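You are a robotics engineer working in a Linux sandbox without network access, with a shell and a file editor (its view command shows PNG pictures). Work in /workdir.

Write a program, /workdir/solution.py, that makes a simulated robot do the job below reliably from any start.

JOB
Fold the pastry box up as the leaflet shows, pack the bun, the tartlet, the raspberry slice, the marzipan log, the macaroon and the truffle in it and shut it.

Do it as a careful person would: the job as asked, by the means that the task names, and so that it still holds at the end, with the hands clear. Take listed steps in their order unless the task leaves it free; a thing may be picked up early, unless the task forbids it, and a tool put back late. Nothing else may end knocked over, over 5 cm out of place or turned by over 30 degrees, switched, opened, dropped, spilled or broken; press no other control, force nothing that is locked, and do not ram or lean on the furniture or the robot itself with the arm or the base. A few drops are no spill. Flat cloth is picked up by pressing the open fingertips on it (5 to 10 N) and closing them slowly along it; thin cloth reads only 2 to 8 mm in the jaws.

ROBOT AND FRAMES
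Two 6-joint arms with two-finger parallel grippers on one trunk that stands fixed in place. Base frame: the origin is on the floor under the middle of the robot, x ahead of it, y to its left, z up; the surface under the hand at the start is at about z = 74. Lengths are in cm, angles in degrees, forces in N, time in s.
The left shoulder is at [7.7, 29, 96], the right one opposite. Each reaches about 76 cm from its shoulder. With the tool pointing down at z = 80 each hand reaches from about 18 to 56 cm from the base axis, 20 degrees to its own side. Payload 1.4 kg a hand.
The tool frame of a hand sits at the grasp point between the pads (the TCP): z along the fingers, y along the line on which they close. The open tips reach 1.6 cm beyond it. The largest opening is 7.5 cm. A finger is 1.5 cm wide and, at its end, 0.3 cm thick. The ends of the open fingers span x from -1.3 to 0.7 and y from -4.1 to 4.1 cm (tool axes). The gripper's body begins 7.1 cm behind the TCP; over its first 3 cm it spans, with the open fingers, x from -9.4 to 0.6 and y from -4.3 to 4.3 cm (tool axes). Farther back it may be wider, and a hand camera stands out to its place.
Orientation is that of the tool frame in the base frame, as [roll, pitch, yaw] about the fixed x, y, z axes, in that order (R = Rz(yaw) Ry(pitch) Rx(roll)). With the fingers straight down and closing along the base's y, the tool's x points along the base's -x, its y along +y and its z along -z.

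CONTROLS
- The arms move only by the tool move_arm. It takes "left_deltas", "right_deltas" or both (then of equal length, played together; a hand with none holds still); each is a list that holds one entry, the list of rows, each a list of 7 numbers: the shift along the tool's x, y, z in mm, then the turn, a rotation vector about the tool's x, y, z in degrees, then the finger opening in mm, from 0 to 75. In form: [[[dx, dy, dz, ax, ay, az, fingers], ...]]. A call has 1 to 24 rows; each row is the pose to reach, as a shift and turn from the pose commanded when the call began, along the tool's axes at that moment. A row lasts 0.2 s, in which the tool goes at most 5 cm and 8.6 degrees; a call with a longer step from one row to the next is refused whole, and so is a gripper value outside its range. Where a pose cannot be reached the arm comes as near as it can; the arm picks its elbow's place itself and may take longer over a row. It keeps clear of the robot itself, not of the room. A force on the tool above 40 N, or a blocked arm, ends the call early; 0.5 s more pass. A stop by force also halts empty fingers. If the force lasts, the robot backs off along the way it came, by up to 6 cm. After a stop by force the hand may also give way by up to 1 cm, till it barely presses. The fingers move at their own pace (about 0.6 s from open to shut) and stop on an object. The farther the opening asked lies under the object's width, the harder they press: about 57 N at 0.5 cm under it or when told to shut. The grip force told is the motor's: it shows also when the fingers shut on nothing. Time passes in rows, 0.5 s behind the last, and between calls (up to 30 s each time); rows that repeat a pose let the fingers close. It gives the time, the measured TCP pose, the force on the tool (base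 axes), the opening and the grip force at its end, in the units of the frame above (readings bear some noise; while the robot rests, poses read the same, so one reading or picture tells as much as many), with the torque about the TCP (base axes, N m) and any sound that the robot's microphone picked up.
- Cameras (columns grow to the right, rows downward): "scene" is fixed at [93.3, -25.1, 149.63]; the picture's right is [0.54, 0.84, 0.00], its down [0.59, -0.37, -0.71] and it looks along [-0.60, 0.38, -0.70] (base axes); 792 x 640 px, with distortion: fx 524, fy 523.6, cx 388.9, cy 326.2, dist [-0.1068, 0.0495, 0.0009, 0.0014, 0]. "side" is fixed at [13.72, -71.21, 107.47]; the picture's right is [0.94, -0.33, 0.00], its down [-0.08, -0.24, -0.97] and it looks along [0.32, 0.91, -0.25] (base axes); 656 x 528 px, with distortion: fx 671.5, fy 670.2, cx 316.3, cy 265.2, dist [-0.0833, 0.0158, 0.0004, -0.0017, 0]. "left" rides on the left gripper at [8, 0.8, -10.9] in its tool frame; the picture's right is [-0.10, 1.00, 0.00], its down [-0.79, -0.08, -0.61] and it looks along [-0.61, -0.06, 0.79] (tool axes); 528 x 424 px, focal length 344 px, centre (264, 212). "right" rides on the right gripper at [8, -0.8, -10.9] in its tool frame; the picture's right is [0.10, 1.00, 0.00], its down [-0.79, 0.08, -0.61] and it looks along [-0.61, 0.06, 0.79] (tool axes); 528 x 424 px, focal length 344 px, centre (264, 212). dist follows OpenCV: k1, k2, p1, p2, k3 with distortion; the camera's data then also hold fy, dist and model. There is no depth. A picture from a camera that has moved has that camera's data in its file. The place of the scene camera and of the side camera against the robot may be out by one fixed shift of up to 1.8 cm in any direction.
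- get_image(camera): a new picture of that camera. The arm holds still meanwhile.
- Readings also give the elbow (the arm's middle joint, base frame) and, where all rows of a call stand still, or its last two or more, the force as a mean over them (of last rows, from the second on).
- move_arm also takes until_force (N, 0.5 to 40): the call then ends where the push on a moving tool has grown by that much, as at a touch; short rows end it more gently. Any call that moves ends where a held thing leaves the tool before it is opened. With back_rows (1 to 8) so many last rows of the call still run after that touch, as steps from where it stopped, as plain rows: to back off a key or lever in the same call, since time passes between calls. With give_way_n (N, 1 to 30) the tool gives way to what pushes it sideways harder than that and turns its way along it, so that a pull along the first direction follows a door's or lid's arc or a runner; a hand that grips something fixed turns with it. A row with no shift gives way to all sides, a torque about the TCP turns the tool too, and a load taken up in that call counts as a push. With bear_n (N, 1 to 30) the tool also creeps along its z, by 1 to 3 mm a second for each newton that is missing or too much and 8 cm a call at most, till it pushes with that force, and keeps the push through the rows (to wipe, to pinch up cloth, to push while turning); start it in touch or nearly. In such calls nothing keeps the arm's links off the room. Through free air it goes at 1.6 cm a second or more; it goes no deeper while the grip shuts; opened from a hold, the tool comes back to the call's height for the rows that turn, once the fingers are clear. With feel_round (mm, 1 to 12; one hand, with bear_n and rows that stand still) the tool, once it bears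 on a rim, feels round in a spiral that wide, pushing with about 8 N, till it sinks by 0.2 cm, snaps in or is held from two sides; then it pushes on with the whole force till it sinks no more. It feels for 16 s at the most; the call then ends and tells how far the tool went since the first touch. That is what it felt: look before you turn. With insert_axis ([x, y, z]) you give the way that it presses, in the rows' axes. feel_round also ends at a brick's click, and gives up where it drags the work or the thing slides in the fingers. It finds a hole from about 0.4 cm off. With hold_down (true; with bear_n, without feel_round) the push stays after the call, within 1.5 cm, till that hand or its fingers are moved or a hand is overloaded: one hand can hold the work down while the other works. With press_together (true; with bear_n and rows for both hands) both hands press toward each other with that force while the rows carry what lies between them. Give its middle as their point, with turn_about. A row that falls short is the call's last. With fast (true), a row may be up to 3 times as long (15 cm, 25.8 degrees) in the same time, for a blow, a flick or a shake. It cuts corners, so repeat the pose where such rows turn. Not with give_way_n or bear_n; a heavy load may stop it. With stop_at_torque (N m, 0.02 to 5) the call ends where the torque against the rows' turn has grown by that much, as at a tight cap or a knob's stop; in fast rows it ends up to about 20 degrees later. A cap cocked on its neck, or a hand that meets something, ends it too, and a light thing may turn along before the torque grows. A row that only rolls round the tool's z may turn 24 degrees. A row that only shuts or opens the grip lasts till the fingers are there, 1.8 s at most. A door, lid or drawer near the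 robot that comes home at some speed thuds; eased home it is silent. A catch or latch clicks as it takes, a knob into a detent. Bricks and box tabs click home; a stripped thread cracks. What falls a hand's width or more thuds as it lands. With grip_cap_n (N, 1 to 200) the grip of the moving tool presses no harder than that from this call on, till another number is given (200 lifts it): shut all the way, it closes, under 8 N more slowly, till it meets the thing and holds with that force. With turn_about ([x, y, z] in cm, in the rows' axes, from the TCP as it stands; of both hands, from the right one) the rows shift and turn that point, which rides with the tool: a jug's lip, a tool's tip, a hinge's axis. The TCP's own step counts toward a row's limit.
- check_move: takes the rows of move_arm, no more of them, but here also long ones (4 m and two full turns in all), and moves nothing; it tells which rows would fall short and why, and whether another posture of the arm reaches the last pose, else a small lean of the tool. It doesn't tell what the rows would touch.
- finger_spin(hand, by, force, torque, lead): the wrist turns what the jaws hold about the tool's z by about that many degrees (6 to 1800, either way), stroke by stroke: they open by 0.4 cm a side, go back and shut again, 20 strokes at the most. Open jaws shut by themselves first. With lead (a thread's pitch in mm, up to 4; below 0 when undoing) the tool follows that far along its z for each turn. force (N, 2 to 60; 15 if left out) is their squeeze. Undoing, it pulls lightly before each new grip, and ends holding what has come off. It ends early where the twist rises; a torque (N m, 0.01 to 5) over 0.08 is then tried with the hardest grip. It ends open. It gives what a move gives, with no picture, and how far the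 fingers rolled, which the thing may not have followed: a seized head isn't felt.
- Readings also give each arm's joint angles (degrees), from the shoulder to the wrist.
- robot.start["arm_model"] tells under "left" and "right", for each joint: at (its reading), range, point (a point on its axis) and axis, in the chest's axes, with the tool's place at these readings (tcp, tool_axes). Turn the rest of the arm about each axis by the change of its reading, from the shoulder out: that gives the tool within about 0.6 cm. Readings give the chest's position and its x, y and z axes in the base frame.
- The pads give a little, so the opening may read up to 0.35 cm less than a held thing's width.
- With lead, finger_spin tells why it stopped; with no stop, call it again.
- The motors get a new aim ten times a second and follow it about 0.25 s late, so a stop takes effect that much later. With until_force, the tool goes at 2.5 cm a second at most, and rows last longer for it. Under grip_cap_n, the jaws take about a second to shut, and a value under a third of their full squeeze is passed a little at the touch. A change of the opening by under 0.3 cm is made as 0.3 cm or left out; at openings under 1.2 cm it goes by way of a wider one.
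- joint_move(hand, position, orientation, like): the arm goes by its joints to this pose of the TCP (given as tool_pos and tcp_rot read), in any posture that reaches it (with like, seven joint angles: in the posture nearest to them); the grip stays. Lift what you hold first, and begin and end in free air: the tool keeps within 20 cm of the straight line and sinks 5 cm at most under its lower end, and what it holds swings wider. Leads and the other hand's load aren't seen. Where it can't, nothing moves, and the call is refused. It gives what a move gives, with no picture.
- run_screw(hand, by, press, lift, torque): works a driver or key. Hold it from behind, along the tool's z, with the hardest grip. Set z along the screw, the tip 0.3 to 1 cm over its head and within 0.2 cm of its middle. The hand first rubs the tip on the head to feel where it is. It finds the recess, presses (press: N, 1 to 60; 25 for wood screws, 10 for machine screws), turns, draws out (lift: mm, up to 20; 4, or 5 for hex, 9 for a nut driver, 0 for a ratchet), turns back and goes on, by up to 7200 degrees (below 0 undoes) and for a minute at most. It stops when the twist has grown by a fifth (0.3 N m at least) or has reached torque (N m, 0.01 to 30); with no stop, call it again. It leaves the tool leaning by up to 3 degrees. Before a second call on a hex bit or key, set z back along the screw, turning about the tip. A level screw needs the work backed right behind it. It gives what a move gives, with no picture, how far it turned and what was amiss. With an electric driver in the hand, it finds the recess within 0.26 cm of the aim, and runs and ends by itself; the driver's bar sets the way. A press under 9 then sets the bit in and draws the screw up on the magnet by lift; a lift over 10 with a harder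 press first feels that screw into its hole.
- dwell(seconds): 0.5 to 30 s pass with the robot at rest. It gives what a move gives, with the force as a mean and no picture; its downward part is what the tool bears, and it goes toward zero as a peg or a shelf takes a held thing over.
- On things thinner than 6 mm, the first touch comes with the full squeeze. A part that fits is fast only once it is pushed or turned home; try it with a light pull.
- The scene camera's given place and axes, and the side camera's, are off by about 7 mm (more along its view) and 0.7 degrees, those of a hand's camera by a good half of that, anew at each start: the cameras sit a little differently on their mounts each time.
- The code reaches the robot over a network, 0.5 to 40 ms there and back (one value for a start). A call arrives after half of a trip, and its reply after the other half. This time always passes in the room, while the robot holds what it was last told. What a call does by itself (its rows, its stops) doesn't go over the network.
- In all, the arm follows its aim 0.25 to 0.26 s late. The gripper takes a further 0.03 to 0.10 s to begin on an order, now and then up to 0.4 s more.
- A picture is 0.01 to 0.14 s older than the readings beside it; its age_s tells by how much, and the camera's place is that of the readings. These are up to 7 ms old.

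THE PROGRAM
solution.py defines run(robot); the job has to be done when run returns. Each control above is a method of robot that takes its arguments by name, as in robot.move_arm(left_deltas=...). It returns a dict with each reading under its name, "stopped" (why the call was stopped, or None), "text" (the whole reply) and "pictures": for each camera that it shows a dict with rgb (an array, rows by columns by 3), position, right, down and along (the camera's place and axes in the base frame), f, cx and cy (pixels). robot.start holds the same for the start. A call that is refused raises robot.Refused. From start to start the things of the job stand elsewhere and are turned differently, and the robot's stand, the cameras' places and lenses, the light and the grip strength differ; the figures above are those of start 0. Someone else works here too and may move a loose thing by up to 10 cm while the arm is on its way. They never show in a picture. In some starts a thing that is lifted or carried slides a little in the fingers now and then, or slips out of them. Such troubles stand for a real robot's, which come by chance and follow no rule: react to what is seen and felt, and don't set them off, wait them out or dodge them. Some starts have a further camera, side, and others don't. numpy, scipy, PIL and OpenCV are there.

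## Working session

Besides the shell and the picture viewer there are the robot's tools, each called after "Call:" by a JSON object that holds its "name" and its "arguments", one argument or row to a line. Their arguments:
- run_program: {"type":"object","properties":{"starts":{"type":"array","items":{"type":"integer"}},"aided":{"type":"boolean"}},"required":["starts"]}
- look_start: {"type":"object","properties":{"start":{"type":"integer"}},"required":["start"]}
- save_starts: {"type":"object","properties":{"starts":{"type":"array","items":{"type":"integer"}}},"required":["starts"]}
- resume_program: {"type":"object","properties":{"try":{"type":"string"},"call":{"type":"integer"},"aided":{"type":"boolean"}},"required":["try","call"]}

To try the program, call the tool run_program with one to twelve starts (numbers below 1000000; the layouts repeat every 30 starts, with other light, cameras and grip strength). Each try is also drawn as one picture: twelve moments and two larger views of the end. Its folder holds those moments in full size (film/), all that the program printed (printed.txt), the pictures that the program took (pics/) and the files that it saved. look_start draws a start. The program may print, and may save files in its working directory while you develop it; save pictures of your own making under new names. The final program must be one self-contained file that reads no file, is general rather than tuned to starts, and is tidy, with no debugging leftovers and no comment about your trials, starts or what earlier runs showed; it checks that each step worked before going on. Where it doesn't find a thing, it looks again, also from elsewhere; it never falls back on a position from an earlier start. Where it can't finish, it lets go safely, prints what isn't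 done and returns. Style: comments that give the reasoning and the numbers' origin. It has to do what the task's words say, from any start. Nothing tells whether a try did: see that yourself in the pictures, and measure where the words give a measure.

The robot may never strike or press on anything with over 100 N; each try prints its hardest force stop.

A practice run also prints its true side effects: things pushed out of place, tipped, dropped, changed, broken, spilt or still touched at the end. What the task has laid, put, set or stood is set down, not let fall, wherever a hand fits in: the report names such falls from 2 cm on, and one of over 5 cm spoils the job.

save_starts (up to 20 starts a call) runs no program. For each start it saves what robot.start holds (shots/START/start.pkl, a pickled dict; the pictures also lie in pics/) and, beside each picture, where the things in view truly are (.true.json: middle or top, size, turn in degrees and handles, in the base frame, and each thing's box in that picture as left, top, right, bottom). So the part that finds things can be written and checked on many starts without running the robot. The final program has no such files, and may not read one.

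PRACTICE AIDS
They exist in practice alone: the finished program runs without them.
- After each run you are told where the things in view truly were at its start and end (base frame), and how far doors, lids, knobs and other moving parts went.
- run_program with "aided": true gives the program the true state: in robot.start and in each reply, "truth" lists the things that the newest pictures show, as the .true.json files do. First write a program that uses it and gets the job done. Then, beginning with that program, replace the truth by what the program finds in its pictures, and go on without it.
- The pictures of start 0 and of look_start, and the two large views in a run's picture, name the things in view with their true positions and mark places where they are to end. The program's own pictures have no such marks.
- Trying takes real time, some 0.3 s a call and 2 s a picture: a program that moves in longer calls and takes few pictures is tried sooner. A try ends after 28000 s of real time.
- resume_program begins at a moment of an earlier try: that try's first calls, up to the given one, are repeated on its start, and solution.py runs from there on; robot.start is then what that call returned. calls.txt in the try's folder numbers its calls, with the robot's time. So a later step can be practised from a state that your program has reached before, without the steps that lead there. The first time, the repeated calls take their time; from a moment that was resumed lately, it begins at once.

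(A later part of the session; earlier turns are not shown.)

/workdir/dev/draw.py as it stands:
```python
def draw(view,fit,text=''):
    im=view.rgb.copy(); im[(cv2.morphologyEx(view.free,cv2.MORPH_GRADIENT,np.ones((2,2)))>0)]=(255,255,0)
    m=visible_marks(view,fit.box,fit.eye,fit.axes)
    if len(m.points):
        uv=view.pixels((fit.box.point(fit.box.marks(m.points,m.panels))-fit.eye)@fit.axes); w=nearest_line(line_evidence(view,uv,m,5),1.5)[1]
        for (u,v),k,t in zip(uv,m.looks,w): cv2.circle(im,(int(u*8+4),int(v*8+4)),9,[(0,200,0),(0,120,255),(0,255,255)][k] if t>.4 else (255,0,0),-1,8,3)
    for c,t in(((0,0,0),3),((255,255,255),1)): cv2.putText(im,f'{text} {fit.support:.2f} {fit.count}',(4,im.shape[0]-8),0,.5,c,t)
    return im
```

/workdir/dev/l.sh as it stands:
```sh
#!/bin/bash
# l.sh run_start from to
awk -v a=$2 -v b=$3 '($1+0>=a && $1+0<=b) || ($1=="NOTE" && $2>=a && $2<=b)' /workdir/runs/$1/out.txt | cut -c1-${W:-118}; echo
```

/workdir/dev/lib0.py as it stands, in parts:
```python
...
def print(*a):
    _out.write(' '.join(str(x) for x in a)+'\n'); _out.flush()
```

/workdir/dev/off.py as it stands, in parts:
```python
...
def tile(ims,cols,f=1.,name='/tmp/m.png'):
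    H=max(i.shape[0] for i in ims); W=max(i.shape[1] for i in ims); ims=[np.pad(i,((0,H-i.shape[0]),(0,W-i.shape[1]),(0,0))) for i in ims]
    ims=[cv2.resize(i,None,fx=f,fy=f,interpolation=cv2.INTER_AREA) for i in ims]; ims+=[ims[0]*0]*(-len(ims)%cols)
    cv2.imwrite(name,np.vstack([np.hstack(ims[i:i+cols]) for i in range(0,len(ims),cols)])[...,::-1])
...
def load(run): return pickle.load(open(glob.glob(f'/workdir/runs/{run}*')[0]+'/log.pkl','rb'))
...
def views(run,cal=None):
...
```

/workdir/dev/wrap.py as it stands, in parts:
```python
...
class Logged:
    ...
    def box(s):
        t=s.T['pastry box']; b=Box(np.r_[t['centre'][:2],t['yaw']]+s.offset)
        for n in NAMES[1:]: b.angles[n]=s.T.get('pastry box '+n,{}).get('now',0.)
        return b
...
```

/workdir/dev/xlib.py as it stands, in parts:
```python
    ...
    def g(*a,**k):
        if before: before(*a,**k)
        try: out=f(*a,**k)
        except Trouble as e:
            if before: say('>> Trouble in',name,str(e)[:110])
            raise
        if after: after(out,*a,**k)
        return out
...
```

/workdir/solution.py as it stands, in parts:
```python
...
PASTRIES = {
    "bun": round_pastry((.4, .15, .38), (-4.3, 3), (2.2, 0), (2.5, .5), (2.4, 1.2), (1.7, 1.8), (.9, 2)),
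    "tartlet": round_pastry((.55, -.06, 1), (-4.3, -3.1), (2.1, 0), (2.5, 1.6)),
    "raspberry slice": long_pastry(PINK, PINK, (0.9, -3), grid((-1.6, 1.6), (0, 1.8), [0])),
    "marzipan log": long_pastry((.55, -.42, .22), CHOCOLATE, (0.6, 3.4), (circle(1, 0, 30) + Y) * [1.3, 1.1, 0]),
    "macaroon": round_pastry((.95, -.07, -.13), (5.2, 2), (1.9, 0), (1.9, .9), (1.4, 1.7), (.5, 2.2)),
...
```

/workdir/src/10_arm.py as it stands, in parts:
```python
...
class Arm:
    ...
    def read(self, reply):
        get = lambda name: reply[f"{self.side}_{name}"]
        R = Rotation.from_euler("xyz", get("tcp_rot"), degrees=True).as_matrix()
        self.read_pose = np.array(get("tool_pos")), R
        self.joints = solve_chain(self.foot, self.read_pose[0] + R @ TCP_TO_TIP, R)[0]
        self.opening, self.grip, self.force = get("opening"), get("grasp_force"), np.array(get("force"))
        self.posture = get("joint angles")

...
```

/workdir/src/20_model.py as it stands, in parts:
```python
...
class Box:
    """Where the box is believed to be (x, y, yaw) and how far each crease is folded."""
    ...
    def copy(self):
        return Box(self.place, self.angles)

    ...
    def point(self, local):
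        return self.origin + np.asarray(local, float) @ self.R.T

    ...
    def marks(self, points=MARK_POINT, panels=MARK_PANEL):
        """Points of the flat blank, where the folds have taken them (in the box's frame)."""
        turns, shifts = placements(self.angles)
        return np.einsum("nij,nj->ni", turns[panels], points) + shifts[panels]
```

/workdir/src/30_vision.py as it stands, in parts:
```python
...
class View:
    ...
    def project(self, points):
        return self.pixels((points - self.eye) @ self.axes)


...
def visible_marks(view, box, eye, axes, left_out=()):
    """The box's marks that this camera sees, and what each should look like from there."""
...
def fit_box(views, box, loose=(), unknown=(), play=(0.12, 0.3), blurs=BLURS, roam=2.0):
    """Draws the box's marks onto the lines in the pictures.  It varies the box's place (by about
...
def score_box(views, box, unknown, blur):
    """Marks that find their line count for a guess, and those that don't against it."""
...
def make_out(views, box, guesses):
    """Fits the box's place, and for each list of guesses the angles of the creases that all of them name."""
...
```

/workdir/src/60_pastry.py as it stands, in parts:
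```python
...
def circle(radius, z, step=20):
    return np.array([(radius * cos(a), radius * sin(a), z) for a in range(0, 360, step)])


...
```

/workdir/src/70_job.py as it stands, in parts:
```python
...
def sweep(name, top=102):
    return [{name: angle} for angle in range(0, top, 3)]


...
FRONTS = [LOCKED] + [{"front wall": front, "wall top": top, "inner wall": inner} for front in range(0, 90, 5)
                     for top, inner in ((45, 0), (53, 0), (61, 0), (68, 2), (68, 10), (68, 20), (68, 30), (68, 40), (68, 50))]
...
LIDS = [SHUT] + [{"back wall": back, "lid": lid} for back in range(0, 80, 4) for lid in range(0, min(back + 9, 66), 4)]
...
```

```bash
cd /workdir; python dev/sum.py 073 34 | cut -c1-1200; W=150 bash dev/l.sh 073_start34 252 312 | grep -v "z-\?[0-9]*,-\?[0-9]* o0.00 g[34]. f-\?.,-\?.,-\?.$"; grep -h "lS=\|rS=" runs/073_start58/out.txt | grep -v look | sed -e 's/ [lr] .* f[-0-9,]* / /' | cut -c1-50 | head -40 | tr '\n' ';'
```

```text
#### 073_start34 
 [bearings 24] 24:pinch →lS=18; 44:overfold →lS=57; 59:pinch →rS=13; 79:pinch →rS=23; 99:overfold →rS=56; 114:overfold →rS=82; 127:overfold →lS=82; 
 [sides 141] 141:slide(37,25,-1) →; 155:slide(37,25,-1) →; 
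 [rcal 188] →rFE=88/76,rBE=91,lFE=74,lBE=91; 
 [ears 237] 237:pinch →T=9,rFE=88/76; 258:slide(37,26,-7) →rFE=88/76; 276:scoop →T=8,rFE=88/76; 297:scoop →T=8,rFE=88/76; 318:scoop →T=8,rFE=88/76; 339:scoop →T=7,rFE=88/76; 360:scoop →T=7,rFE=88/76; 381:scoop →T=8,rFE=88/76; 402:scoop →T=8,rFE=88/76; 423:scoop →T=8,rFE=88/76; 444:scoop →T=7,rFE=88/76; 
!! GiveUp the inner wall isn't creased END 460 None
252 l -2.4,-15.1,1.58 z0,-28 o5.46 g0 f2,-0,1 T=7 I=3
253 l -2.9,-16.2,6.75 z-0,-0 o7.49 g0 f-1,-0,-2
259 l -9.8,0.6,13.70 z4,-5 o2.99 g0 f2,0,1
260 l -9.7,-0.1,7.94 z8,-0 o2.99 g0 f-0,0,2
262 l -10.0,0.1,6.57 z8,-0 o2.99 g0 f1,-0,3
263 l -9.8,0.0,2.64 z8,-0 o0.21 g55 f-1,-1,1 @38.0,25.6,-1.3 t0
264 l -9.7,0.3,2.64 z8,-0 o0.21 g55 f0,-1,-0 @37.6,25.4,-5.3 t0
265 l -9.8,0.1,2.62 z8,-0 o0.21 g55 f-2,-0,4 @37.5,25.4,-7.3 t0
266 l -10.9,-0.0,7.67 z8,-0 o3.02 g0 f0,-2,-4
276 l -2.5,-11.1,-0.07 z0,-23 o0.00 g41 f1,2,20
277 r 0.3,-20.4,8.46 z30,40 o2.00 g0 f1,-0,2
279 r -0.3,-20.5,3.90 z31,40 o2.00 g0 f1,-0,4
280 r -0.6,-20.8,3.02 z30,39 o2.00 g0 f-1,0,-2
281 r -0.8,-19.7,0.55 z30,39 o1.98 g0 f-1,-3,9
282 r -0.5,-16.4,2.13 z30,42 o2.00 g0 f-1,-2,2
283 r -0.6,-11.2,6.89 z30,43 o2.00 g0 f-3,-8,4
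284 r -0.6,-11.2,6.90 z30,44 o2.00 g0 f-2,-7,3
285 r -0.4,-19.1,7.92 z31,40 o2.00 g0 f3,4,-4
297 l -2.6,-10.9,-0.08 z0,-23 o0.00 g41 f-3,0,20
298 r 0.2,-20.2,8.27 z13,46 o2.00 g0 f0,-2,3
300 r -0.4,-20.4,3.55 z13,46 o2.00 g0 f3,1,1
301 r -0.5,-20.3,3.15 z12,46 o2.00 g0 f3,2,-4
302 r -0.7,-19.3,0.51 z12,46 o1.98 g0 f-2,-3,3
303 r -0.5,-17.2,1.17 z12,47 o2.00 g0 f-1,-5,6 T=4 I=1
304 r -0.4,-11.0,6.59 z12,50 o2.00 g0 f-4,-8,3 T=6 I=2
305 r -0.4,-11.0,6.61 z12,50 o2.00 g0 f-2,-5,2
306 r -0.5,-18.9,7.67 z13,46 o2.00 g0 f3,5,-4

47 lS=16;49 lS=29;51 lS=41;53 lS=19 @43.8,27.3,15.7 t0;65 lS=61 @43.8,27.6,16.7 t1;66 lS=102 @43.4,27.4,16.7 t0;68 lS=57;78 lS=58;81 lS=57;94 rS=15;96 rS=28;98 rS=39;99 rS=33;100 rS=16 @38.6,23.5,19.7 t0;115 rS=30;117 rS=43;119 rS=47 lS=56 @38.2,23.4,19.7 t0;120 rS=45;121 rS=47 @37.8,23.3,19.7 t0;122 rS=22;134 rS=70 @38.9,23.1,19.7 t2;135 rS=103 @38.9,23.1,19.7 t0;137 rS=58;149 rS=76 @38.5,22.8,19.7 t1;150 rS=138 rFE=-6 rBE=-6 @38.2,22.7,20.7 t0;152 rS=82 rFE=-1 rBE=-1 @37.9,22.5,19.7 t0;174 lS=77 @39.2,22.5,22.7 t0;175 lS=137 lFE=-2 lBE=-1 @39.0,22.3,21.7 t0;177 lS=81 lFE=-1 lBE=-1 @39.0,22.4,22.7 t0;188 lS=80 @38.5,23.5,1.7 t0;225 rS=90;229 F=-0 rS=82 rBE=90;233 lS=90 lBE=0;237 F=-0 lS=81 lBE=90;242 lS=90;246 lS=81 lFE=76;251 rS=89 rFE=-0;255 rS=82 rFE=76;324 rS=83 @37.5,22.6,1.7 t0;325 rS=82 @36.8,22.4,1.7 t0;
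```

```bash
cd /workdir; for s in 34 41 43 48 54 56 58 59; do echo "== $s"; awk '/pinch_up H-?3,-13/{p=1} p&&/look/{print $0; p=0} p&&/T=|I=/{print}' runs/073_start$s/out.txt | cut -c1-75 | sed -e 's/@.*err/err/' | head -14; done
```

```text
== 34
245 l -2.5,-15.0,-0.21 z-0,2 o6.11 g11 f-1,-4,23 T=1
246 l -2.7,-14.8,0.26 z0,-8 o6.06 g8 f1,-6,22 T=8 I=7
248 l -2.7,-14.6,0.70 z-0,-17 o5.98 g8 f2,-8,22 T=13 I=13
250 l -2.7,-14.4,1.16 z0,-26 o5.85 g10 f1,-4,23 T=22 I=16
252 l -2.4,-15.1,1.58 z0,-28 o5.46 g0 f2,-0,1 T=7 I=3
>> 258 look err 0.1,0.0,0.2 T=9/7 rFE=88/76 s0.84
== 41
250 l -2.7,-14.8,0.12 z0,-8 o6.16 g8 f1,-7,21 T=8 I=7
252 l -2.8,-14.6,0.57 z0,-17 o6.06 g8 f1,-6,22 T=13 I=13
254 l -2.8,-14.3,0.97 z-0,-26 o5.93 g10 f1,-5,23 T=22 I=15
256 l -2.6,-15.1,1.67 z0,-28 o5.33 g0 f4,-2,-1 T=7 I=3
>> 262 look err 0.2,-0.0,-0.2 T=7/7 rFE=86/76 s0.82
== 43
324 l -2.7,-14.8,0.22 z0,-8 o6.27 g10 f2,-8,21 T=8 I=7
326 l -2.8,-14.7,0.65 z0,-17 o5.96 g9 f1,-5,22 T=13 I=13
328 l -2.7,-14.7,1.02 z0,-27 o5.43 g8 f1,-5,22 T=20 I=15
330 l -2.5,-15.0,1.75 z0,-28 o5.30 g0 f-0,-1,-0 T=6 I=2 @39.5,23.1,-3.2 t0
>> 336 look err 0.1,-0.2,0.6 T=8/6 s0.88
== 48
269 l -2.6,-14.6,0.12 z-0,-8 o6.30 g8 f1,-5,22 T=8 I=7
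271 l -2.6,-14.4,0.56 z-0,-17 o6.18 g12 f0,-6,22 T=13 I=13
273 l -2.7,-14.2,0.96 z0,-26 o5.97 g9 f2,-6,23 T=22 I=17
275 l -2.7,-14.9,1.42 z0,-28 o5.25 g0 f-2,1,-0 T=7 I=4 @38.3,19.9,-4.7 t0
>> 281 look err 0.1,-0.1,0.3 T=8/7 rFE=86/76 s0.84
== 54
240 l -2.7,-14.9,0.29 z-0,-9 o6.05 g9 f2,-7,23 T=8 I=7
242 l -2.7,-14.8,0.68 z-0,-17 o5.80 g12 f1,-6,24 T=13 I=13
244 l -2.7,-14.7,1.12 z0,-27 o5.46 g9 f1,-5,24 T=20 I=16
246 l -2.5,-15.2,1.57 z0,-29 o5.29 g0 f0,0,0 T=6 I=3
>> 252 look err 0.0,-0.1,0.0 T=9/6 rFE=88/76 s0.85
== 56
246 l -2.8,-14.6,0.38 z-0,-8 o6.40 g9 f2,-7,23 T=8 I=8
248 l -2.6,-14.4,0.93 z0,-17 o6.28 g11 f0,-6,25 T=14 I=14
250 l -2.6,-14.2,1.36 z-0,-27 o6.08 g10 f1,-6,24 T=22 I=18
252 l -2.4,-14.8,1.68 z1,-28 o5.35 g0 f7,1,-2 T=8 I=5 @39.0,28.4,-0.9 t0
>> 258 look err 0.0,-0.2,0.2 T=10/8 s0.84
== 58
271 l -2.8,-14.6,0.40 z0,-8 o6.27 g9 f1,-6,25 T=8 I=7
273 l -2.8,-14.5,0.87 z-0,-17 o5.98 g9 f1,-6,24 T=13 I=13
275 l -2.8,-14.4,1.24 z-0,-27 o5.67 g8 f0,-5,25 T=20 I=17
277 l -2.5,-15.1,1.70 z0,-29 o5.31 g0 f1,-1,-0 T=6 I=3
>> 283 look err 0.0,-0.0,-0.3 T=8/6 s0.86
== 59
273 l -2.3,-14.9,0.21 z0,-8 o5.98 g9 f1,-6,22 T=7 I=7
275 l -2.3,-14.8,0.69 z0,-17 o5.75 g12 f-1,-5,24 T=13 I=13 @38.0,25.4,-1.4 
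277 l -2.7,-14.4,1.01 z-0,-26 o5.67 g7 f1,-5,23 T=20 I=16
279 l -2.2,-15.2,1.60 z0,-28 o5.23 g0 f-1,-0,0 T=6 I=2 @38.0,25.6,-1.4 t0
>> 285 look err 0.2,-0.1,-0.7 T=8/6 rFE=88/76 s0.85
```

```bash
cd /workdir; sed -n 110,262p src/30_vision.py; cat dev/t10.py
```

```text
def line_evidence(view, uv, marks, reach):
    """How much each pixel within reach along each mark's normal looks like that mark, 0 to 1."""
    pad = 9
    offsets = np.arange(-reach - pad, reach + pad + 1)
    line = uv[:, None] + offsets[None, :, None] * marks.normals[:, None]
    sideways = (0.12 * marks.scale[:, None] * np.c_[-marks.normals[:, 1], marks.normals[:, 0]])[:, None]
    strip = lambda image: sum(sample(image, line + k * sideways) for k in range(-2, 3)) / 5
    at = lambda a, k: a[:, pad + k:a.shape[1] - pad + k]

    tan, busy, light = strip(view.tan), strip(view.busy), cv2.blur(strip(view.light), (3, 1))
    step = (at(tan, -2) + at(tan, -1) / 2 - at(tan, 1) / 2 - at(tan, 2)) / 1.5
    # The shadow under a raised flap is browner than the card.  It fades out slowly, which is no edge,
    # and against it the true edge shows as a drop in light.
    step -= np.maximum(np.minimum(at(tan, -7) - at(tan, -3), at(tan, 3) - at(tan, 7)), 0)
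    step = np.maximum(step, (at(light, -3) - at(light, 0) - 0.25) * 0.3)
    width = np.clip(np.round(0.4 * marks.scale), 2, 7).astype(int)[:, None]      # half a crease's width
    columns = np.arange(pad, len(offsets) - pad)[None]
    dip = np.minimum(*(np.take_along_axis(light, columns + s * width, 1) for s in (1, -1))) - at(light, 0)
    dashes = at(busy, 0) - np.minimum(at(busy, -5), at(busy, 5)) / 2
    # Each is scaled by about half of what a true line gives; a dip over 0.2 is a slot, not a crease.
    strength = np.choose(marks.looks[:, None], [step / 0.15, np.where(dip < 0.2, dip / 0.06, 0), dashes / 0.045])
    strength = (np.maximum(strength, 0) ** 2).astype(np.float32)
    peak = cv2.dilate(strength, np.ones((1, 7), np.uint8))
    free = cv2.erode(strip(view.free), np.ones((1, 7), np.uint8))
    return strength ** 2 / ((1 + peak) * (peak + 1e-6)) * (at(free, 0) > 0.95)


def nearest_line(evidence, blur):
    """The offset of the line within about `blur` pixels of each mark, and the trust in it."""
    offsets = np.arange(evidence.shape[1]) - evidence.shape[1] // 2
    weights = evidence * np.exp(-0.5 * (offsets / blur) ** 2)
    total = weights.sum(1)
    return (weights * offsets).sum(1) / (total + 1e-9), total / (total + 0.35 + 0.02 * blur)


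def fit_box(views, box, loose=(), unknown=(), play=(0.12, 0.3), blurs=BLURS, roam=2.0):
    """Draws the box's marks onto the lines in the pictures.  It varies the box's place (by about
    `roam` cm), the loose creases and, by `play` (cm, degrees), each camera.  What hangs on an unknown
    crease is left out."""
    own = 3 + len(loose)
    spread = np.r_[[roam, roam, 3 * roam], [4 if name in ("wall top", "inner wall") else 15 for name in loose], np.tile(np.repeat(play, 3), len(views))]
    left_out = [NAMES.index(name) for name in carried_by(unknown)]

    def varied(x, k):
        other = Box(box.place + x[:3], box.angles)
        other.angles.update({name: box.angles[name] + change for name, change in zip(loose, x[3:])})
        view, (shift, tilt) = views[k], x[own + 6 * k:][:6].reshape(2, 3)
        pivot, R = view.eye + 16 * view.axes[:, 2], turn(tilt, 1)             # about the fingertips
        return other, pivot + shift + R @ (view.eye - pivot), R @ view.axes

    def pixels(x, k, marks):
        other, eye, axes = varied(x, k)
        return views[k].pixels((other.point(other.marks(marks.points, marks.panels)) - eye) @ axes)

    x = np.zeros(len(spread))
    for blur in blurs:
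        information, pull, found = np.zeros((len(x), len(x))), np.zeros(len(x)), np.zeros((len(NAMES), 2))
        for k, view in enumerate(views):
            marks = visible_marks(view, *varied(x, k), left_out)
            if not len(marks.points):
                continue
            uv, J = pixels(x, k, marks), np.zeros((len(marks.points), len(x)))
            offsets, trust = nearest_line(line_evidence(view, uv, marks, int(3 * blur) + 1), blur)
            for i in (*range(own), *range(own + 6 * k, own + 6 * k + 6)):
                J[:, i] = ((pixels(x + 0.01 * np.eye(len(x))[i], k, marks) - uv) * marks.normals).sum(1) / 0.01
            weights = trust * np.array([1, 0.5, 0.4])[marks.looks] / (2 * blur ** 2)
            information, pull = information + J.T @ (J * weights[:, None]), pull + J.T @ (weights * offsets)
            np.add.at(found, marks.panels, np.c_[trust > 0.4, np.ones(len(trust))])
        x = x + np.linalg.solve(information + np.diag(spread ** -2), pull - x / spread ** 2)
    doubt = np.sqrt(np.diag(np.linalg.inv(information + np.diag(spread ** -2))))[:own]
    hit, count = found.sum(0)
    return Fit(*varied(x, 0), information[own:own + 6, own:own + 6], doubt, found, hit / max(count, 20), count)


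def score_box(views, box, unknown, blur):
    """Marks that find their line count for a guess, and those that don't against it."""
    score = 0.0
    for view in views:
        marks = visible_marks(view, box, view.eye, view.axes, [NAMES.index(name) for name in carried_by(unknown)])
        if len(marks.points):
            uv = view.project(box.point(box.marks(marks.points, marks.panels)))
            trust = nearest_line(line_evidence(view, uv, marks, int(3 * blur)), blur)[1]
            score += ((trust - 0.35) * np.array([1, 0.4, 0.7])[marks.looks]).sum()
    return score


def search_box(view, box, span, swing, pitch, keep=3, unknown=()):
    """The likeliest places within span (cm) and swing (degrees), on a grid of that pitch: those where
    card colour lies inside the box's outline and table colour outside it."""
    eye = (view.eye - box.origin) @ box.R if swing < 90 else 100 * UP
    P, beside, alone = outline_of(box, eye)
    chosen = alone & ~np.isin(MARK_PANEL, [NAMES.index(name) for name in carried_by(unknown)])
    chosen = np.flatnonzero(chosen)[::max(1, int(1.5 * pitch))]
    if not len(chosen):
        return [box.place]
    P, out = P[chosen], beside[chosen] * 0.9 * pitch
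    shifts = grid(*[np.arange(-span, span + 0.01, pitch)] * 2, [0.0]).astype(np.float32)
    yaws, scores = box.place[2] + np.arange(-swing, swing + 0.01, 3 * pitch), []
    for yaw in yaws:
        inner, outer = (view.project((box.origin + (P + s * out) @ turn(UP, yaw).T).astype(np.float32) + shifts[:, None])
                        for s in (-1, 1))
        step = sample(view.tan, inner) - sample(view.tan, outer)
        shade = sample(view.light, inner) - sample(view.light, outer)
        like = np.exp(-((step - 0.28) / 0.14) ** 2) * (shade > -0.9) * (shade < 0.25)
        scores.append(((like - 0.25) * sample(view.free, inner) * sample(view.free, outer)).sum(1))
    scores, places = np.array(scores), []
    for _ in range(keep):
        i, k = np.unravel_index(scores.argmax(), scores.shape)
        places.append([*(box.place[:2] + shifts[k, :2]), yaws[i]])
        scores[np.ix_(abs(wrap(yaws - yaws[i])) < 8 * pitch, abs(shifts - shifts[k]).max(1) < 2.5 * pitch)] = -np.inf
    return places


def merit(fit):
    return fit.count * (fit.support - 0.45)


def find_box(views, box, span, swing, pitch, unknown=(), **options):
    """The best fit from the likeliest places in each picture."""
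    places = [place for view in views for place in search_box(view, box, span, swing, pitch, 4 - min(len(views), 2), unknown)]
    return max((fit_box(views, Box(place, box.angles), unknown=unknown, **options) for place in places), key=merit)


def best_guess(views, box, guesses, unknown):
    """The box with those crease angles that the pictures bear out best.  The three likeliest of the
    guesses, if they are unlike each other, are refined before they are compared."""
    names = [name for name in guesses[0] if all(name in guess for guess in guesses)]
    boxes = sorted((Box(box.place, {**box.angles, **guess}) for guess in guesses), key=lambda guess: -score_box(views, guess, unknown, 3))
    likely = []
    for guess in boxes:
        if len(likely) < 3 and all(abs(guess.marks() - other.marks()).max() > 0.9 for other in likely):
            likely.append(guess)
    refined = [fit_box(views, guess, names, unknown, (0.01, 0.01), (4, 3, 2), 0.1).box for guess in likely]
    return max(refined, key=lambda guess: score_box(views, guess, unknown, 2))


def make_out(views, box, guesses):
    """Fits the box's place, and for each list of guesses the angles of the creases that all of them name."""
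    groups = [[name for name in group[0] if all(name in guess for guess in group)] for group in guesses]
    creases = sum(groups, [])
    fit = fit_box(views, box, unknown=creases)
    if fit.support < 0.65:
        fit = max(fit, find_box(views, box, 6, 18, 0.7, creases), key=merit)
    box = fit.box
    if fit.support < 0.5:
        return fit
    for k, group in enumerate(guesses):
        box = best_guess(views, box, group, sum(groups[k + 1:], []))
    return fit_box(views, box, creases, blurs=(4, 3, 2, 1.5, 1.5), roam=0.5)


exec(open('/workdir/dev/off.py').read())
SH={'front wall':'F','wall top':'T','inner wall':'I','back wall':'B','lid':'L','lid flap':'LF','right side':'rS','left side':'lS','right front ear':'rFE','left front ear':'lFE','right back ear':'rBE','left back ear':'lBE','right lid wing':'rW','left lid wing':'lW'}
def case(f):
    d=pickle.load(open(f,'rb')); vs=[]
    for pic,arms in d['pics']:
        A={}
        for h in arms: A[h]=Arm.__new__(Arm); A[h].__dict__.update(arms[h])
        vs.append(View(pic,A['left'],[A['right']]))
    b=Box(*d['belief']); t=Box(*d['truth']); N=d['names']; st=d['stage']
    if 'front wall' in N: G=[FRONTS]
    elif st=='ears' and 'wall top' in N: G=[sweep('wall top')]; b.angles['inner wall']=0; t.angles['wall top']+=t.angles['inner wall']
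    elif 'back wall' in N: G=[LIDS]
    elif st in('front','wings'): G=[sweep(n) for n in N if 'lid' in n]
    elif st in('flap','back'): G=[]
    else: G=[sweep(n,112 if 'ear' in n else 102) for n in N]
    if st in('front','wings','flap','back'): b.angles.update(LOCKED)
    return vs,b,t,G
def one(f):
    vs,b,t,G=case(f); t0=time.time(); fit=make_out(vs,b,G); e=fit.box.place-t.place; e[2]=wrap(e[2]); ns=[n for g in G for n in g[-1]]
    worst=max([abs(fit.box.angles[n]-t.angles[n]) for n in ns]+[0])
    return worst,f'{os.path.basename(f)[:-4]} err {e.round(1)} '+' '.join(f'{SH[n]}={fit.box.angles[n]:.0f}/{t.angles[n]:.0f}' for n in ns)+f' s{fit.support:.2f} {time.time()-t0:.1f}s',e,fit.support
if __name__=='__main__':
    from multiprocessing import Pool
    cv2.setNumThreads(1)
    fs=sorted(sum([glob.glob(f'/workdir/looks/{p}*') for p in sys.argv[1:] or ['']],[]))
    with Pool(2) as p: R=p.map(one,fs)
    for w,txt,e,s in R:
        if w>4 or abs(e[:2]).max()>.35 or s<.7: print(txt)
    print(len(R),'rms',np.sqrt(np.mean([r[2]**2 for r in R],0)),'median worst',np.median([r[0] for r in R]),'support',np.median([r[3] for r in R]))
```

```bash
cd /workdir; cat > dev/t34.py <<'EOF'
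# all looks of some runs, replayed: misreads
exec(open('/workdir/dev/off.py').read())
SH={'front wall':'F','wall top':'T','inner wall':'I','back wall':'B','lid':'L','lid flap':'LF','right side':'rS','left side':'lS','right front ear':'rFE','left front ear':'lFE','right back ear':'rBE','left back ear':'lBE','right lid wing':'rW','left lid wing':'lW'}
def looks(run):
    txt=open(f'/workdir/runs/{run}/out.txt').read(); L={int(m[1]):m[0] for m in re.finditer(r'>> (\d+) look .*',txt)}
    S={e[0]:e[4] for e in load(run)}; prev=[]
    for n,c,v,b,arm in views(run):
        if c=='left':
            prev=prev[-1:]+[v]
            if n in L: yield n,list(prev),Box(S[n]['place'],S[n]['angles']),b,L[n]
if __name__=='__main__':
  run,n0,what=sys.argv[1],int(sys.argv[2]),sys.argv[3]
  for n,vs,b,t,line in looks(run):
    if n==n0:
        print(line); G=FRONTS if what=='F' else LIDS if what=='B' else sweep([k for k in SH if SH[k]==what][0],112); names=list(G[-1])
        f=fit_box(vs,b,unknown=names); sc=[(score_box(vs,Box(f.box.place,{**b.angles,**g}),(),3),g) for g in G]
        if len(names)==1: print(' '.join('%d:%.0f'%(g[names[0]],s) for s,g in sc))
        else: print([(round(s),list(g.values())[:3]) for s,g in sorted(sc,key=lambda x:-x[0])[:12]])
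        tb=Box(f.box.place,{**b.angles,**{k:t.angles[k] for k in names}}); print('truth',score_box(vs,tb,(),3),score_box(vs,tb,(),2),'read',score_box(vs,make_out(vs,b,[G]).box,(),2))
        ims=[]
        for v in vs:
            im=v.rgb.copy(); m=visible_marks(v,tb,v.eye,v.axes); u=v.project(tb.point(tb.marks(m.points,m.panels)))
            for p in u: cv2.circle(im,tuple(np.int32(p)),1,(0,255,255),-1)
            ims.append(im)
        tile(ims,2,1.4); break
EOF
grep "look" runs/073_start43/out.txt | grep "LF=" | head -3; python dev/t34.py 073_start54 344 F; python dev/t34.py 073_start54 231 rFE;  python dev/t34.py 073_start43 $(grep "look" runs/073_start43/out.txt | grep "LF=9" | head -1 | cut -d' ' -f2) LF
```

```text
>> 752 look @36.8,22.0,5 err -0.1,0.2,0.3 LF=91/22 s0.90
>> 766 look @34.2,17.0,-1 err -0.1,0.0,0.3 LF=91/22 s0.83
>> 784 look @34.2,16.9,-1 err -0.1,-0.1,0.2 B=2/0 L=-4/-0 LF=91/22 s0.87
>> 231 look @36.7,26.0,-3 err 0.1,-0.0,0.2 rFE=88/76 rBE=90/90 lFE=74/75 lBE=92/91 s0.88
0:151 3:151 6:149 9:148 12:146 15:146 18:145 21:144 24:143 27:143 30:143 33:142 36:142 39:142 42:143 45:144 48:144 51:144 54:146 57:147 60:148 63:150 66:151 69:154 72:158 75:160 78:160 81:159 84:160 87:163 90:162 93:162 96:161 99:161 102:160 105:158 108:159 111:159
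truth 160.21813558291157 134.248865760439 read 136.37103672353211
>> 752 look @36.8,22.0,5 err -0.1,0.2,0.3 LF=91/22 s0.90
0:177 3:177 6:177 9:177 12:175 15:175 18:175 21:176 24:177 27:177 30:178 33:177 36:176 39:174 42:171 45:168 48:165 51:164 54:163 57:162 60:162 63:161 66:162 69:162 72:162 75:162 78:163 81:162 84:166 87:171 90:179 93:179 96:177 99:177 102:176 105:175 108:178 111:179
truth 176.03478718474128 158.39288290929568 read 162.66324945691122
```

View /tmp/m.png

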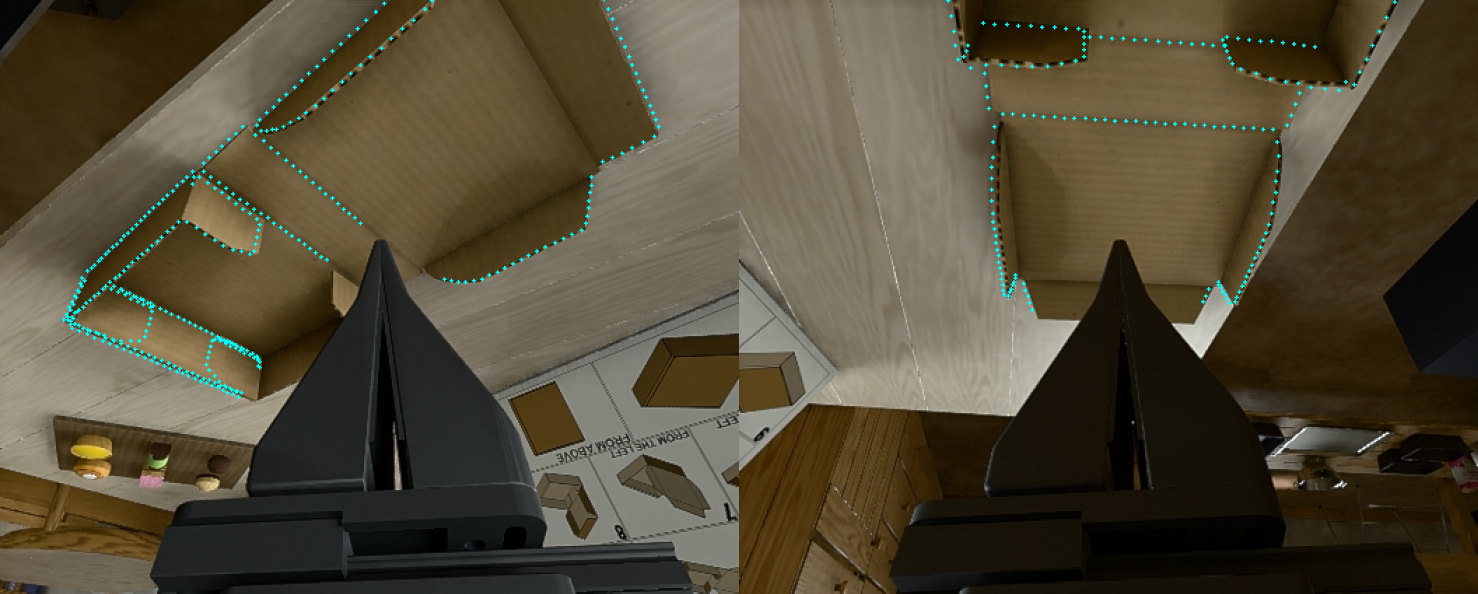

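```bash
cd /workdir; cat src/40_calibrate.py src/50_plan.py; cat dev/t7.py | head -40
```

```text
# ------------------------------------------------------------------------------------- calibration

# The joints read up to 5 degrees off, which puts the fingertips 2 cm out.  The flat blank is a good
# target: each picture of it tells where the camera truly was, and a few postures tell the offsets.
REPEAT = np.repeat([0.07, 0.2], 3)      # cm and degrees that the joints' play leaves unexplained


def solve_calibration(arm, sights, place, doubt):
    """The calibration and the blank's place (known within `doubt`) that best explain the sights,
    each of which is a view and its fit.  Also gives each sight's misfit in standard deviations."""
    spread = np.r_[CALIBRATION_SPREAD, doubt]
    weights = [np.linalg.cholesky(np.linalg.inv(np.linalg.inv(fit.information + 1e-3 * np.eye(6))
                                                + np.diag(REPEAT ** 2))).T for _, fit in sights]

    def misfits(x):
        box, rows = Box(place + x[15:]), []
        for (view, fit), weight in zip(sights, weights):
            eye, axes = arm.camera(view.joints, x[:15])
            R = fit.box.R @ box.R.T
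            eye, axes = fit.box.origin + R @ (eye - box.origin), R @ axes
            shift = eye - fit.eye + 16 * (axes - fit.axes)[:, 2]
            rows.append(weight @ np.r_[shift, turn_vector(axes @ fit.axes.T)])
        return np.array(rows)

    x, trust = np.r_[arm.calibration, 0, 0, 0], np.ones(len(sights))
    for round_ in range(6):
        r = misfits(x)
        if round_ > 1:                                    # a picture that was misread loses its say
            trust = 1 / (1 + (r ** 2).mean(1) / 6)
        J = np.array([((misfits(x + 0.01 * e) - r) * trust[:, None]).ravel() / 0.01 for e in np.eye(18)]).T
        x -= np.linalg.solve(J.T @ J + np.diag(spread ** -2.0), J.T @ (r * trust[:, None]).ravel() + x / spread ** 2)
    return x[:15], place + x[15:], np.sqrt((misfits(x) ** 2).mean(1))


def sight_of_box(view, box):
    """Where the camera stood over the box."""
    return fit_box([view], box, play=(1.2, 3), roam=0.01, blurs=FAR_BLURS)


def sighting(arm, target, azimuth, lean, distance, tilt=0):
    """The pose whose camera looks that way at the target, and has it in the clear upper part of its
    picture (26 degrees off the fingers)."""
    R = turn(UP, azimuth) @ turn(X, tilt) @ turn(Y, -lean) @ DOWN
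    return Step(target - R @ (distance * np.array([-sin(26), 0, cos(26)]) + arm.camera_place), R, 0)


def calibration_steps(arm, box, count=9):
    """Poses that look at the box and are as unlike in their joint angles as may be, in a short round."""
    steps = [sighting(arm, box.point(-3 * Y), *choice)
             for choice in grid(np.arange(0, 360, 15), (-24, -12, 0, 12), (27, 32), (-28, -14, 0, 14, 28))]
    steps = [step for step in steps if arm.margin(step.tip, step.R) > 6 and hand_points(arm, step)[:, 2].min() > TABLE + 9.5]
    if len(steps) < count:
        return []
    q = np.array([arm.joints_for(step.tip, step.R)[0] for step in steps]) * [1, 1, 1, 1, 1.5, 0.5]
    chosen = [np.linalg.norm(q - q.mean(0), axis=1).argmin()]
    while len(chosen) < count:
        chosen.append(np.linalg.norm(q[:, None] - q[chosen], axis=2).min(1).argmax())
    return [steps[k] for k in sorted(chosen, key=lambda k: q[k, 5])]


# -------------------------------------------------------------------------- a place for each step

# No one place of the box suits every fold, and the table has little room to spare.  So each step
# names its needs: for a hand, the poses (in the box's frame) of each way in which it could be done.
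Need = namedtuple("Need", "arm ways")
COMFORT = np.array([6.0, 1.5, 2.0])     # to spare: degrees in the joints, cm to obstacles, cm to the table's edge
HOME = np.array([37, 22, 0])            # the place that suits most steps; staying near it saves moves


def margins(arm, step, places):
    turns = yaw_turns(places[:, 2])
    return arm.margin(np.c_[places[:, :2], np.full(len(places), TABLE)] + turns @ step.tip, turns @ step.R)


def hand_points(arm, step):
    """The hand's outermost points: fingertips, finger roots and plates, camera."""
    half = step.opening / 2
    points = [(x, sign * (half + y), z) for x, y, z in ((0, 0.3, 0), (0, 1.4, -3.5), (0, 2.8, -8), (-9.4, 2.8, -7)) for sign in (1, -1)]
    return step.tip + np.array(points + [arm.camera_place + 2.5 * X]) @ step.R.T


def box_comfort(ground, box, places):
    room = ground.room_for(places, box.marks()[MARK_KIND == CUT][::4])
    return room / COMFORT[1], (places[:, 0] - 7 - ground.edge) / COMFORT[2]


def comfort(ground, box, places, needs):
    """How well each place suits the needs (1 is well, 0 is barely), and the best way for each need."""
    total, chosen = np.minimum(np.minimum(*box_comfort(ground, box, places)), 1.8), []
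    for arm, ways in needs:
        scores = []
        for steps in ways.values():
            score = np.where(total > -1.5, 3.0, -2)
            for step in steps:
                live = np.flatnonzero(score > -1.5)
                parts = [score[live], margins(arm, step, places[live]) / COMFORT[0],
                         ground.room_for(places[live], hand_points(arm, step)) / COMFORT[1] + 0.5]
                if step.force is not None and step.force[2] < -5:     # a press needs the table under it
                    parts.append((places[live, 0] + (yaw_turns(places[live, 2]) @ step.at)[:, 0] - ground.edge) / COMFORT[2])
                score[live] = np.min(parts, 0)
            scores.append(score)
        # Ways are listed best first; a later one has to be clearly easier.
        preferred = np.argmax(np.minimum(scores, 1) - 0.02 * np.arange(len(ways))[:, None], 0)
        total = np.minimum(total, np.max(scores, 0))
        chosen.append([list(ways)[k] for k in preferred])
    return total, chosen


def plan_slide(ground, box, arm, grips, needs):
    """The place that suits the needs best, and the grip and the path that take the box there."""
    axes = [np.arange(box.place[k] - (box.place[k] - low) // 1, high) for k, low, high in ((0, 22, 56), (1, 0, 46))]
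    axes.append(box.place[2] + np.arange(-129, 130, 3))
    places = grid(*axes)
    index = np.arange(len(places)).reshape([len(axis) for axis in axes])
    start = np.abs(places - box.place).sum(1).argmin()
    room, support = box_comfort(ground, box, places)
    toll = 1 + 10 * np.clip(1.5 - room, 0, 10) ** 2 + 4 * np.clip(-2 - support, 0, 10) ** 2
    a, b = (np.concatenate([np.moveaxis(index, k, 0)[part].ravel() for k in range(3)]) for part in (slice(-1), slice(1, None)))

    routes = []
    for step in grips:
        dear = toll + 10 * np.clip(4 - margins(arm, step, places), 0, 30) ** 2
        graph = coo_matrix(((dear[a] + dear[b]) / 2, (a, b)), shape=(len(places),) * 2)
        routes.append((*dijkstra(graph, directed=False, indices=start, return_predecessors=True), dear))
    costs = np.array([cost + dear[start] for cost, _, dear in routes])
    goals = np.flatnonzero((room > -0.5) & (support > -0.5) & (costs.min(0) < costs.min() + 6000))
    if not len(goals):
        return -np.inf, None, None
    worth = comfort(ground, box, places[goals], needs)[0]
    best = np.argmax(np.minimum(worth, 1.1) - 0.1 * np.log1p(costs.min(0)[goals] / 30) - costs.min(0)[goals] / 1000 - np.linalg.norm((places[goals] - HOME) / [40, 40, 100], axis=1))
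    choice = costs[:, goals[best]].argmin()
    path = [goals[best]]
    while path[-1] != start:
        path.append(routes[choice][1][path[-1]])
    # A running mean takes the stairs out of the grid's path.
    path = places[path[::-1]]
    padded = np.pad(path, ((2, 4), (0, 0)), "edge")
    return worth[best], choice, np.mean([padded[k:k + len(path) + 2] for k in range(5)], 0)


# planner dry run over all layouts
exec(open('/workdir/dev/off.py').read())
class Rb: pass
for s in sys.argv[1:]:
    st=start(int(s)); rb=Rb(); rb.start=st; job=Job(rb); V=[View(st['pictures']['scene'],None,[job.left,job.right])]; T=truths(int(s)); b=Box((*T['pastry box']['centre'][:2],T['pastry box']['yaw']))
    f=sight_of_box(V[0],b); V[0].eye,V[0].axes=f.eye,f.axes; job.box=b; job.ground=Ground(V,b); out=[]; t=time.time(); g=job.ground
    P=np.array([T[k]['centre'][:2] for k in('bun','tartlet','raspberry slice','marzipan log','macaroon','truffle') if k in T]); 
    if 'pastry board' in T: c=np.array(T['pastry board']['centre'][:2]); yaw=T['pastry board']['yaw']
    else: c=P.mean(0); yaw=T[[k for k in('raspberry slice','marzipan log') if k in T][0]]['yaw']
    q=(grid(g.XS,g.YS)-c)@turn(UP,yaw)[:2,:2]; board=((abs(q[:,0])<10)&(abs(q[:,1])<13.5)).reshape(g.board.shape); by=g.distance(board)<8
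    free=((g.room[0]>0)|by)&~board; g.room=[g.distance(~k)-g.distance(k) for k in(free,free|by)]; bd=Ground.__new__(Ground); bd.edge=0; bd.room=[g.distance(board)-g.distance(~board),g.room[1]+99]
    def slide(h,a,path):
        room=box_comfort(job.ground,job.box,path)[0].min()*1.5; m=margins(job.left,h.gripping(a,0,2.5),path).min()
        rb=box_comfort(bd,job.box,path)[0].min()*1.5; job.box.place=path[-1]; out.append('>%.0f,%.0f,%.0f'%tuple(path[-1])+(f'(room {room:.1f} board {rb:.1f})' if room<.5 else '')+(f'(m {m:.0f})' if m<2 else ''))
    job.slide=slide
    def go(tag,needs,**ang):
        try: job.make_room(*needs)
        except GiveUp: out.append('GIVEUP')
        w=comfort(job.ground,job.box,job.box.place[None],needs)[0][0]; out.append(tag+(f'!{w:.1f}' if w<.5 else '')); job.box.angles.update(ang)
    ease=lambda name: comfort(job.ground,job.box,job.box.place[None],[job.flap_need(name,0,95)])[0][0]
    for n in sorted(("left side","right side"),key=ease,reverse=True): go(n[0]+'S',[job.flap_need(n,0)],**{n:81})
    go('ears',[hold_need(job.right,-16.5,-45),*(ear_need(job.left,n) for n in EARS)],**dict.fromkeys(EARS,85))
    go('hook',[job.flap_need('wall top',0)],**{'wall top':62})
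    go('scoop',[hold_need(job.left,-11.5,24),scoop_need(job.right)]); go('front',[hold_need(job.left,2,28),front_need(job.right)],**LOCKED)
    for n in('left lid wing','right lid wing','lid flap'): go(n[0]+n[-1],[job.flap_need(n,0)],**{n:85})
    go('lid',lid_needs(job))
    print(s,'e%.0f'%job.ground.edge,*out,'%.0fs'%(time.time()-t),flush=True)
```

```bash
cd /workdir; grep -h "^>> \(comfort\|plan\|[0-9]* slide\|[0-9]* look\|[0-9]* pinch\|[0-9]* over\|[0-9]* flat\|Trouble\)" runs/073_start56/out.txt | awk '{n=$2+0; if(n>600)p=1} p' | cut -c4-62 | sed -e 's/ err.*//' | head -60 | tr '\n' ';'; echo; grep -h -B3 -A3 "blocked" runs/073_start56/out.txt | cut -c1-130
```

```text
613 look @38.3,19.7,-6;613 pinch_up H-9,22f1 4 0;634 look @38.3,19.7,-7;634 overfold H-9,22f1 4 18 141;649 look @37.4,19.7,-7;649 flatten H-9,22f1 4 66;664 look @37.7,19.2,-9;664 pinch_up H9,22f1 4 0;Trouble in pinch_up stopped in row 9 (left hand): the arm w;684 look @37.8,19.2,-8;684 pinch_up H9,22f1 4 15;705 look @37.4,19.4,-8;705 overfold H9,22f1 4 22 141;720 look @38.2,19.6,-8;720 overfold H9,22f1 4 55 141;735 look @37.1,20.2,-8;735 flatten H9,22f-1 4 82;749 look @36.8,20.0,-5;749 pinch_up H0,28f1 4 0;769 look @36.7,19.8,-5;769 overfold H0,28f1 4 20 141;783 look @36.6,20.0,-6;783 overfold H0,28f1 4 57 141;798 look @36.9,19.2,-6;comfort -2.00;plan 0.32;798 slide H-9,4f1 [37. 15.  3.] 10;810 look @37.3,15.2,3;comfort 0.13;plan 0.36;833 look @37.1,15.2,3;comfort 0.20;plan 0.28;857 look @37.1,15.2,3;comfort 0.20;plan 0.30;
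673 l 8.9,22.0,0.10 z7,1 o5.60 g12 f6,-0,23
674 l 8.7,22.0,0.52 z17,0 o5.42 g11 f3,-1,22 rW=31
675 l 8.7,22.0,0.52 z17,0 o5.42 g10 f4,-0,22
   NOTE 676 stopped in row 9 (left hand): the arm was blocked (hand on something outside); the commanded pose is now the measured 
676 l 9.7,22.2,1.63 z27,1 o4.50 g0 f1,1,-2 rW=16
>> Trouble in pinch_up stopped in row 9 (left hand): the arm was blocked (hand on something outside); the commanded pose is now th
677 l 6.8,21.9,7.95 z25,-0 o6.50 g0 f-1,-1,-1 @37.7,19.1,-7.9 t0
678 l 6.1,22.0,10.08 z23,-1 o6.50 g0 f-0,-2,-3
679 l 6.8,21.9,10.62 z25,-1 o6.50 g0 f4,2,-1
```

```bash
cd /workdir; grep -h "^>> \(comfort\|plan\|[0-9]* slide\|[0-9]* look\|[0-9]* lock\|[0-9]* raise\|[0-9]* lift\|Trouble\)" runs/073_start56/out.txt | awk '{n=$2+0; if(n>370)p=1; if(n>600)p=0} p' | cut -c4-62 | sed -e 's/ err.*//' | tr '\n' ';'; cat > dev/t35.py <<'EOF'
# the ground map of a run, with the box
exec(open('/workdir/dev/off.py').read()); import zlib
ims=[]
for run in sys.argv[1:]:
    M=pickle.load(open(f'/workdir/runs/{run}/marks.pkl','rb')); d=pickle.loads(list(M.values())[-1][1]); g=pickle.loads(zlib.decompress(d['extra']['ground'])); b=Box(*d['box'])
    im=np.zeros(g['room'][0].shape+(3,),np.uint8); im[g['room'][1]>0]=(90,90,0); im[g['room'][0]>0]=(200,200,200); im[int((g['edge']-5)*2)]=(255,0,0); im=cv2.resize(im,None,fx=2,fy=2,interpolation=0)
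    px=lambda p:(int((p[1]+45)*4),int((p[0]-5)*4))
    for p in b.point(b.marks()): cv2.circle(im,px(p),1,(255,128,0),-1)
    for n,t in d['T'].items():
        if n in PASTRIES: cv2.circle(im,px(t['centre']),8,(255,0,255),1)
    im=im[::-1,::-1].copy(); cv2.putText(im,run,(5,15),0,.5,(0,255,0),1); ims.append(im)
tile(ims,3)
EOF
python dev/t35.py 073_start56 073_start41 073_start34 073_start43 073_start58 073_start59
```

```text
380 look @38.5,20.5,-8;comfort 0.28;plan 1.00;380 slide H-9,0f1 [38. 20. -8.] 4;393 look @38.0,20.4,-8;397 raise_front (-1, 30);413 look @38.3,20.5,-8;418 lock_front (-1, 30);443 look @38.1,20.7,-7;448 lock_front (-1, 30);456 look @38.1,20.9,-8;479 look @38.4,25.9,-9;comfort -1.83;plan 0.95;479 slide H-9,0f1 [37. 21. -3.] 11;492 look @38.0,20.8,-3;comfort 0.14;plan 1.09;492 slide H-9,0f1 [38. 20. -9.] 6;506 look @38.7,19.9,-8;comfort 0.28;plan 1.09;506 slide H-9,0f1 [38. 20. -8.] 4;520 look @38.9,19.8,-9;comfort 0.28;525 raise_front (-1, 30);540 look @39.0,19.7,-9;comfort 0.28;plan 1.09;540 slide H-9,0f1 [38. 20. -9.] 4;554 look @39.2,19.7,-9;comfort -0.05;plan 0.95;554 slide H-9,0f1 [38. 20. -9.] 4;567 look @38.7,19.8,-9;comfort 0.28;plan 0.95;567 slide H-9,0f1 [38. 20. -6.] 5;581 look @38.3,19.8,-6;comfort 0.28;586 lock_front (-1, 22);
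```

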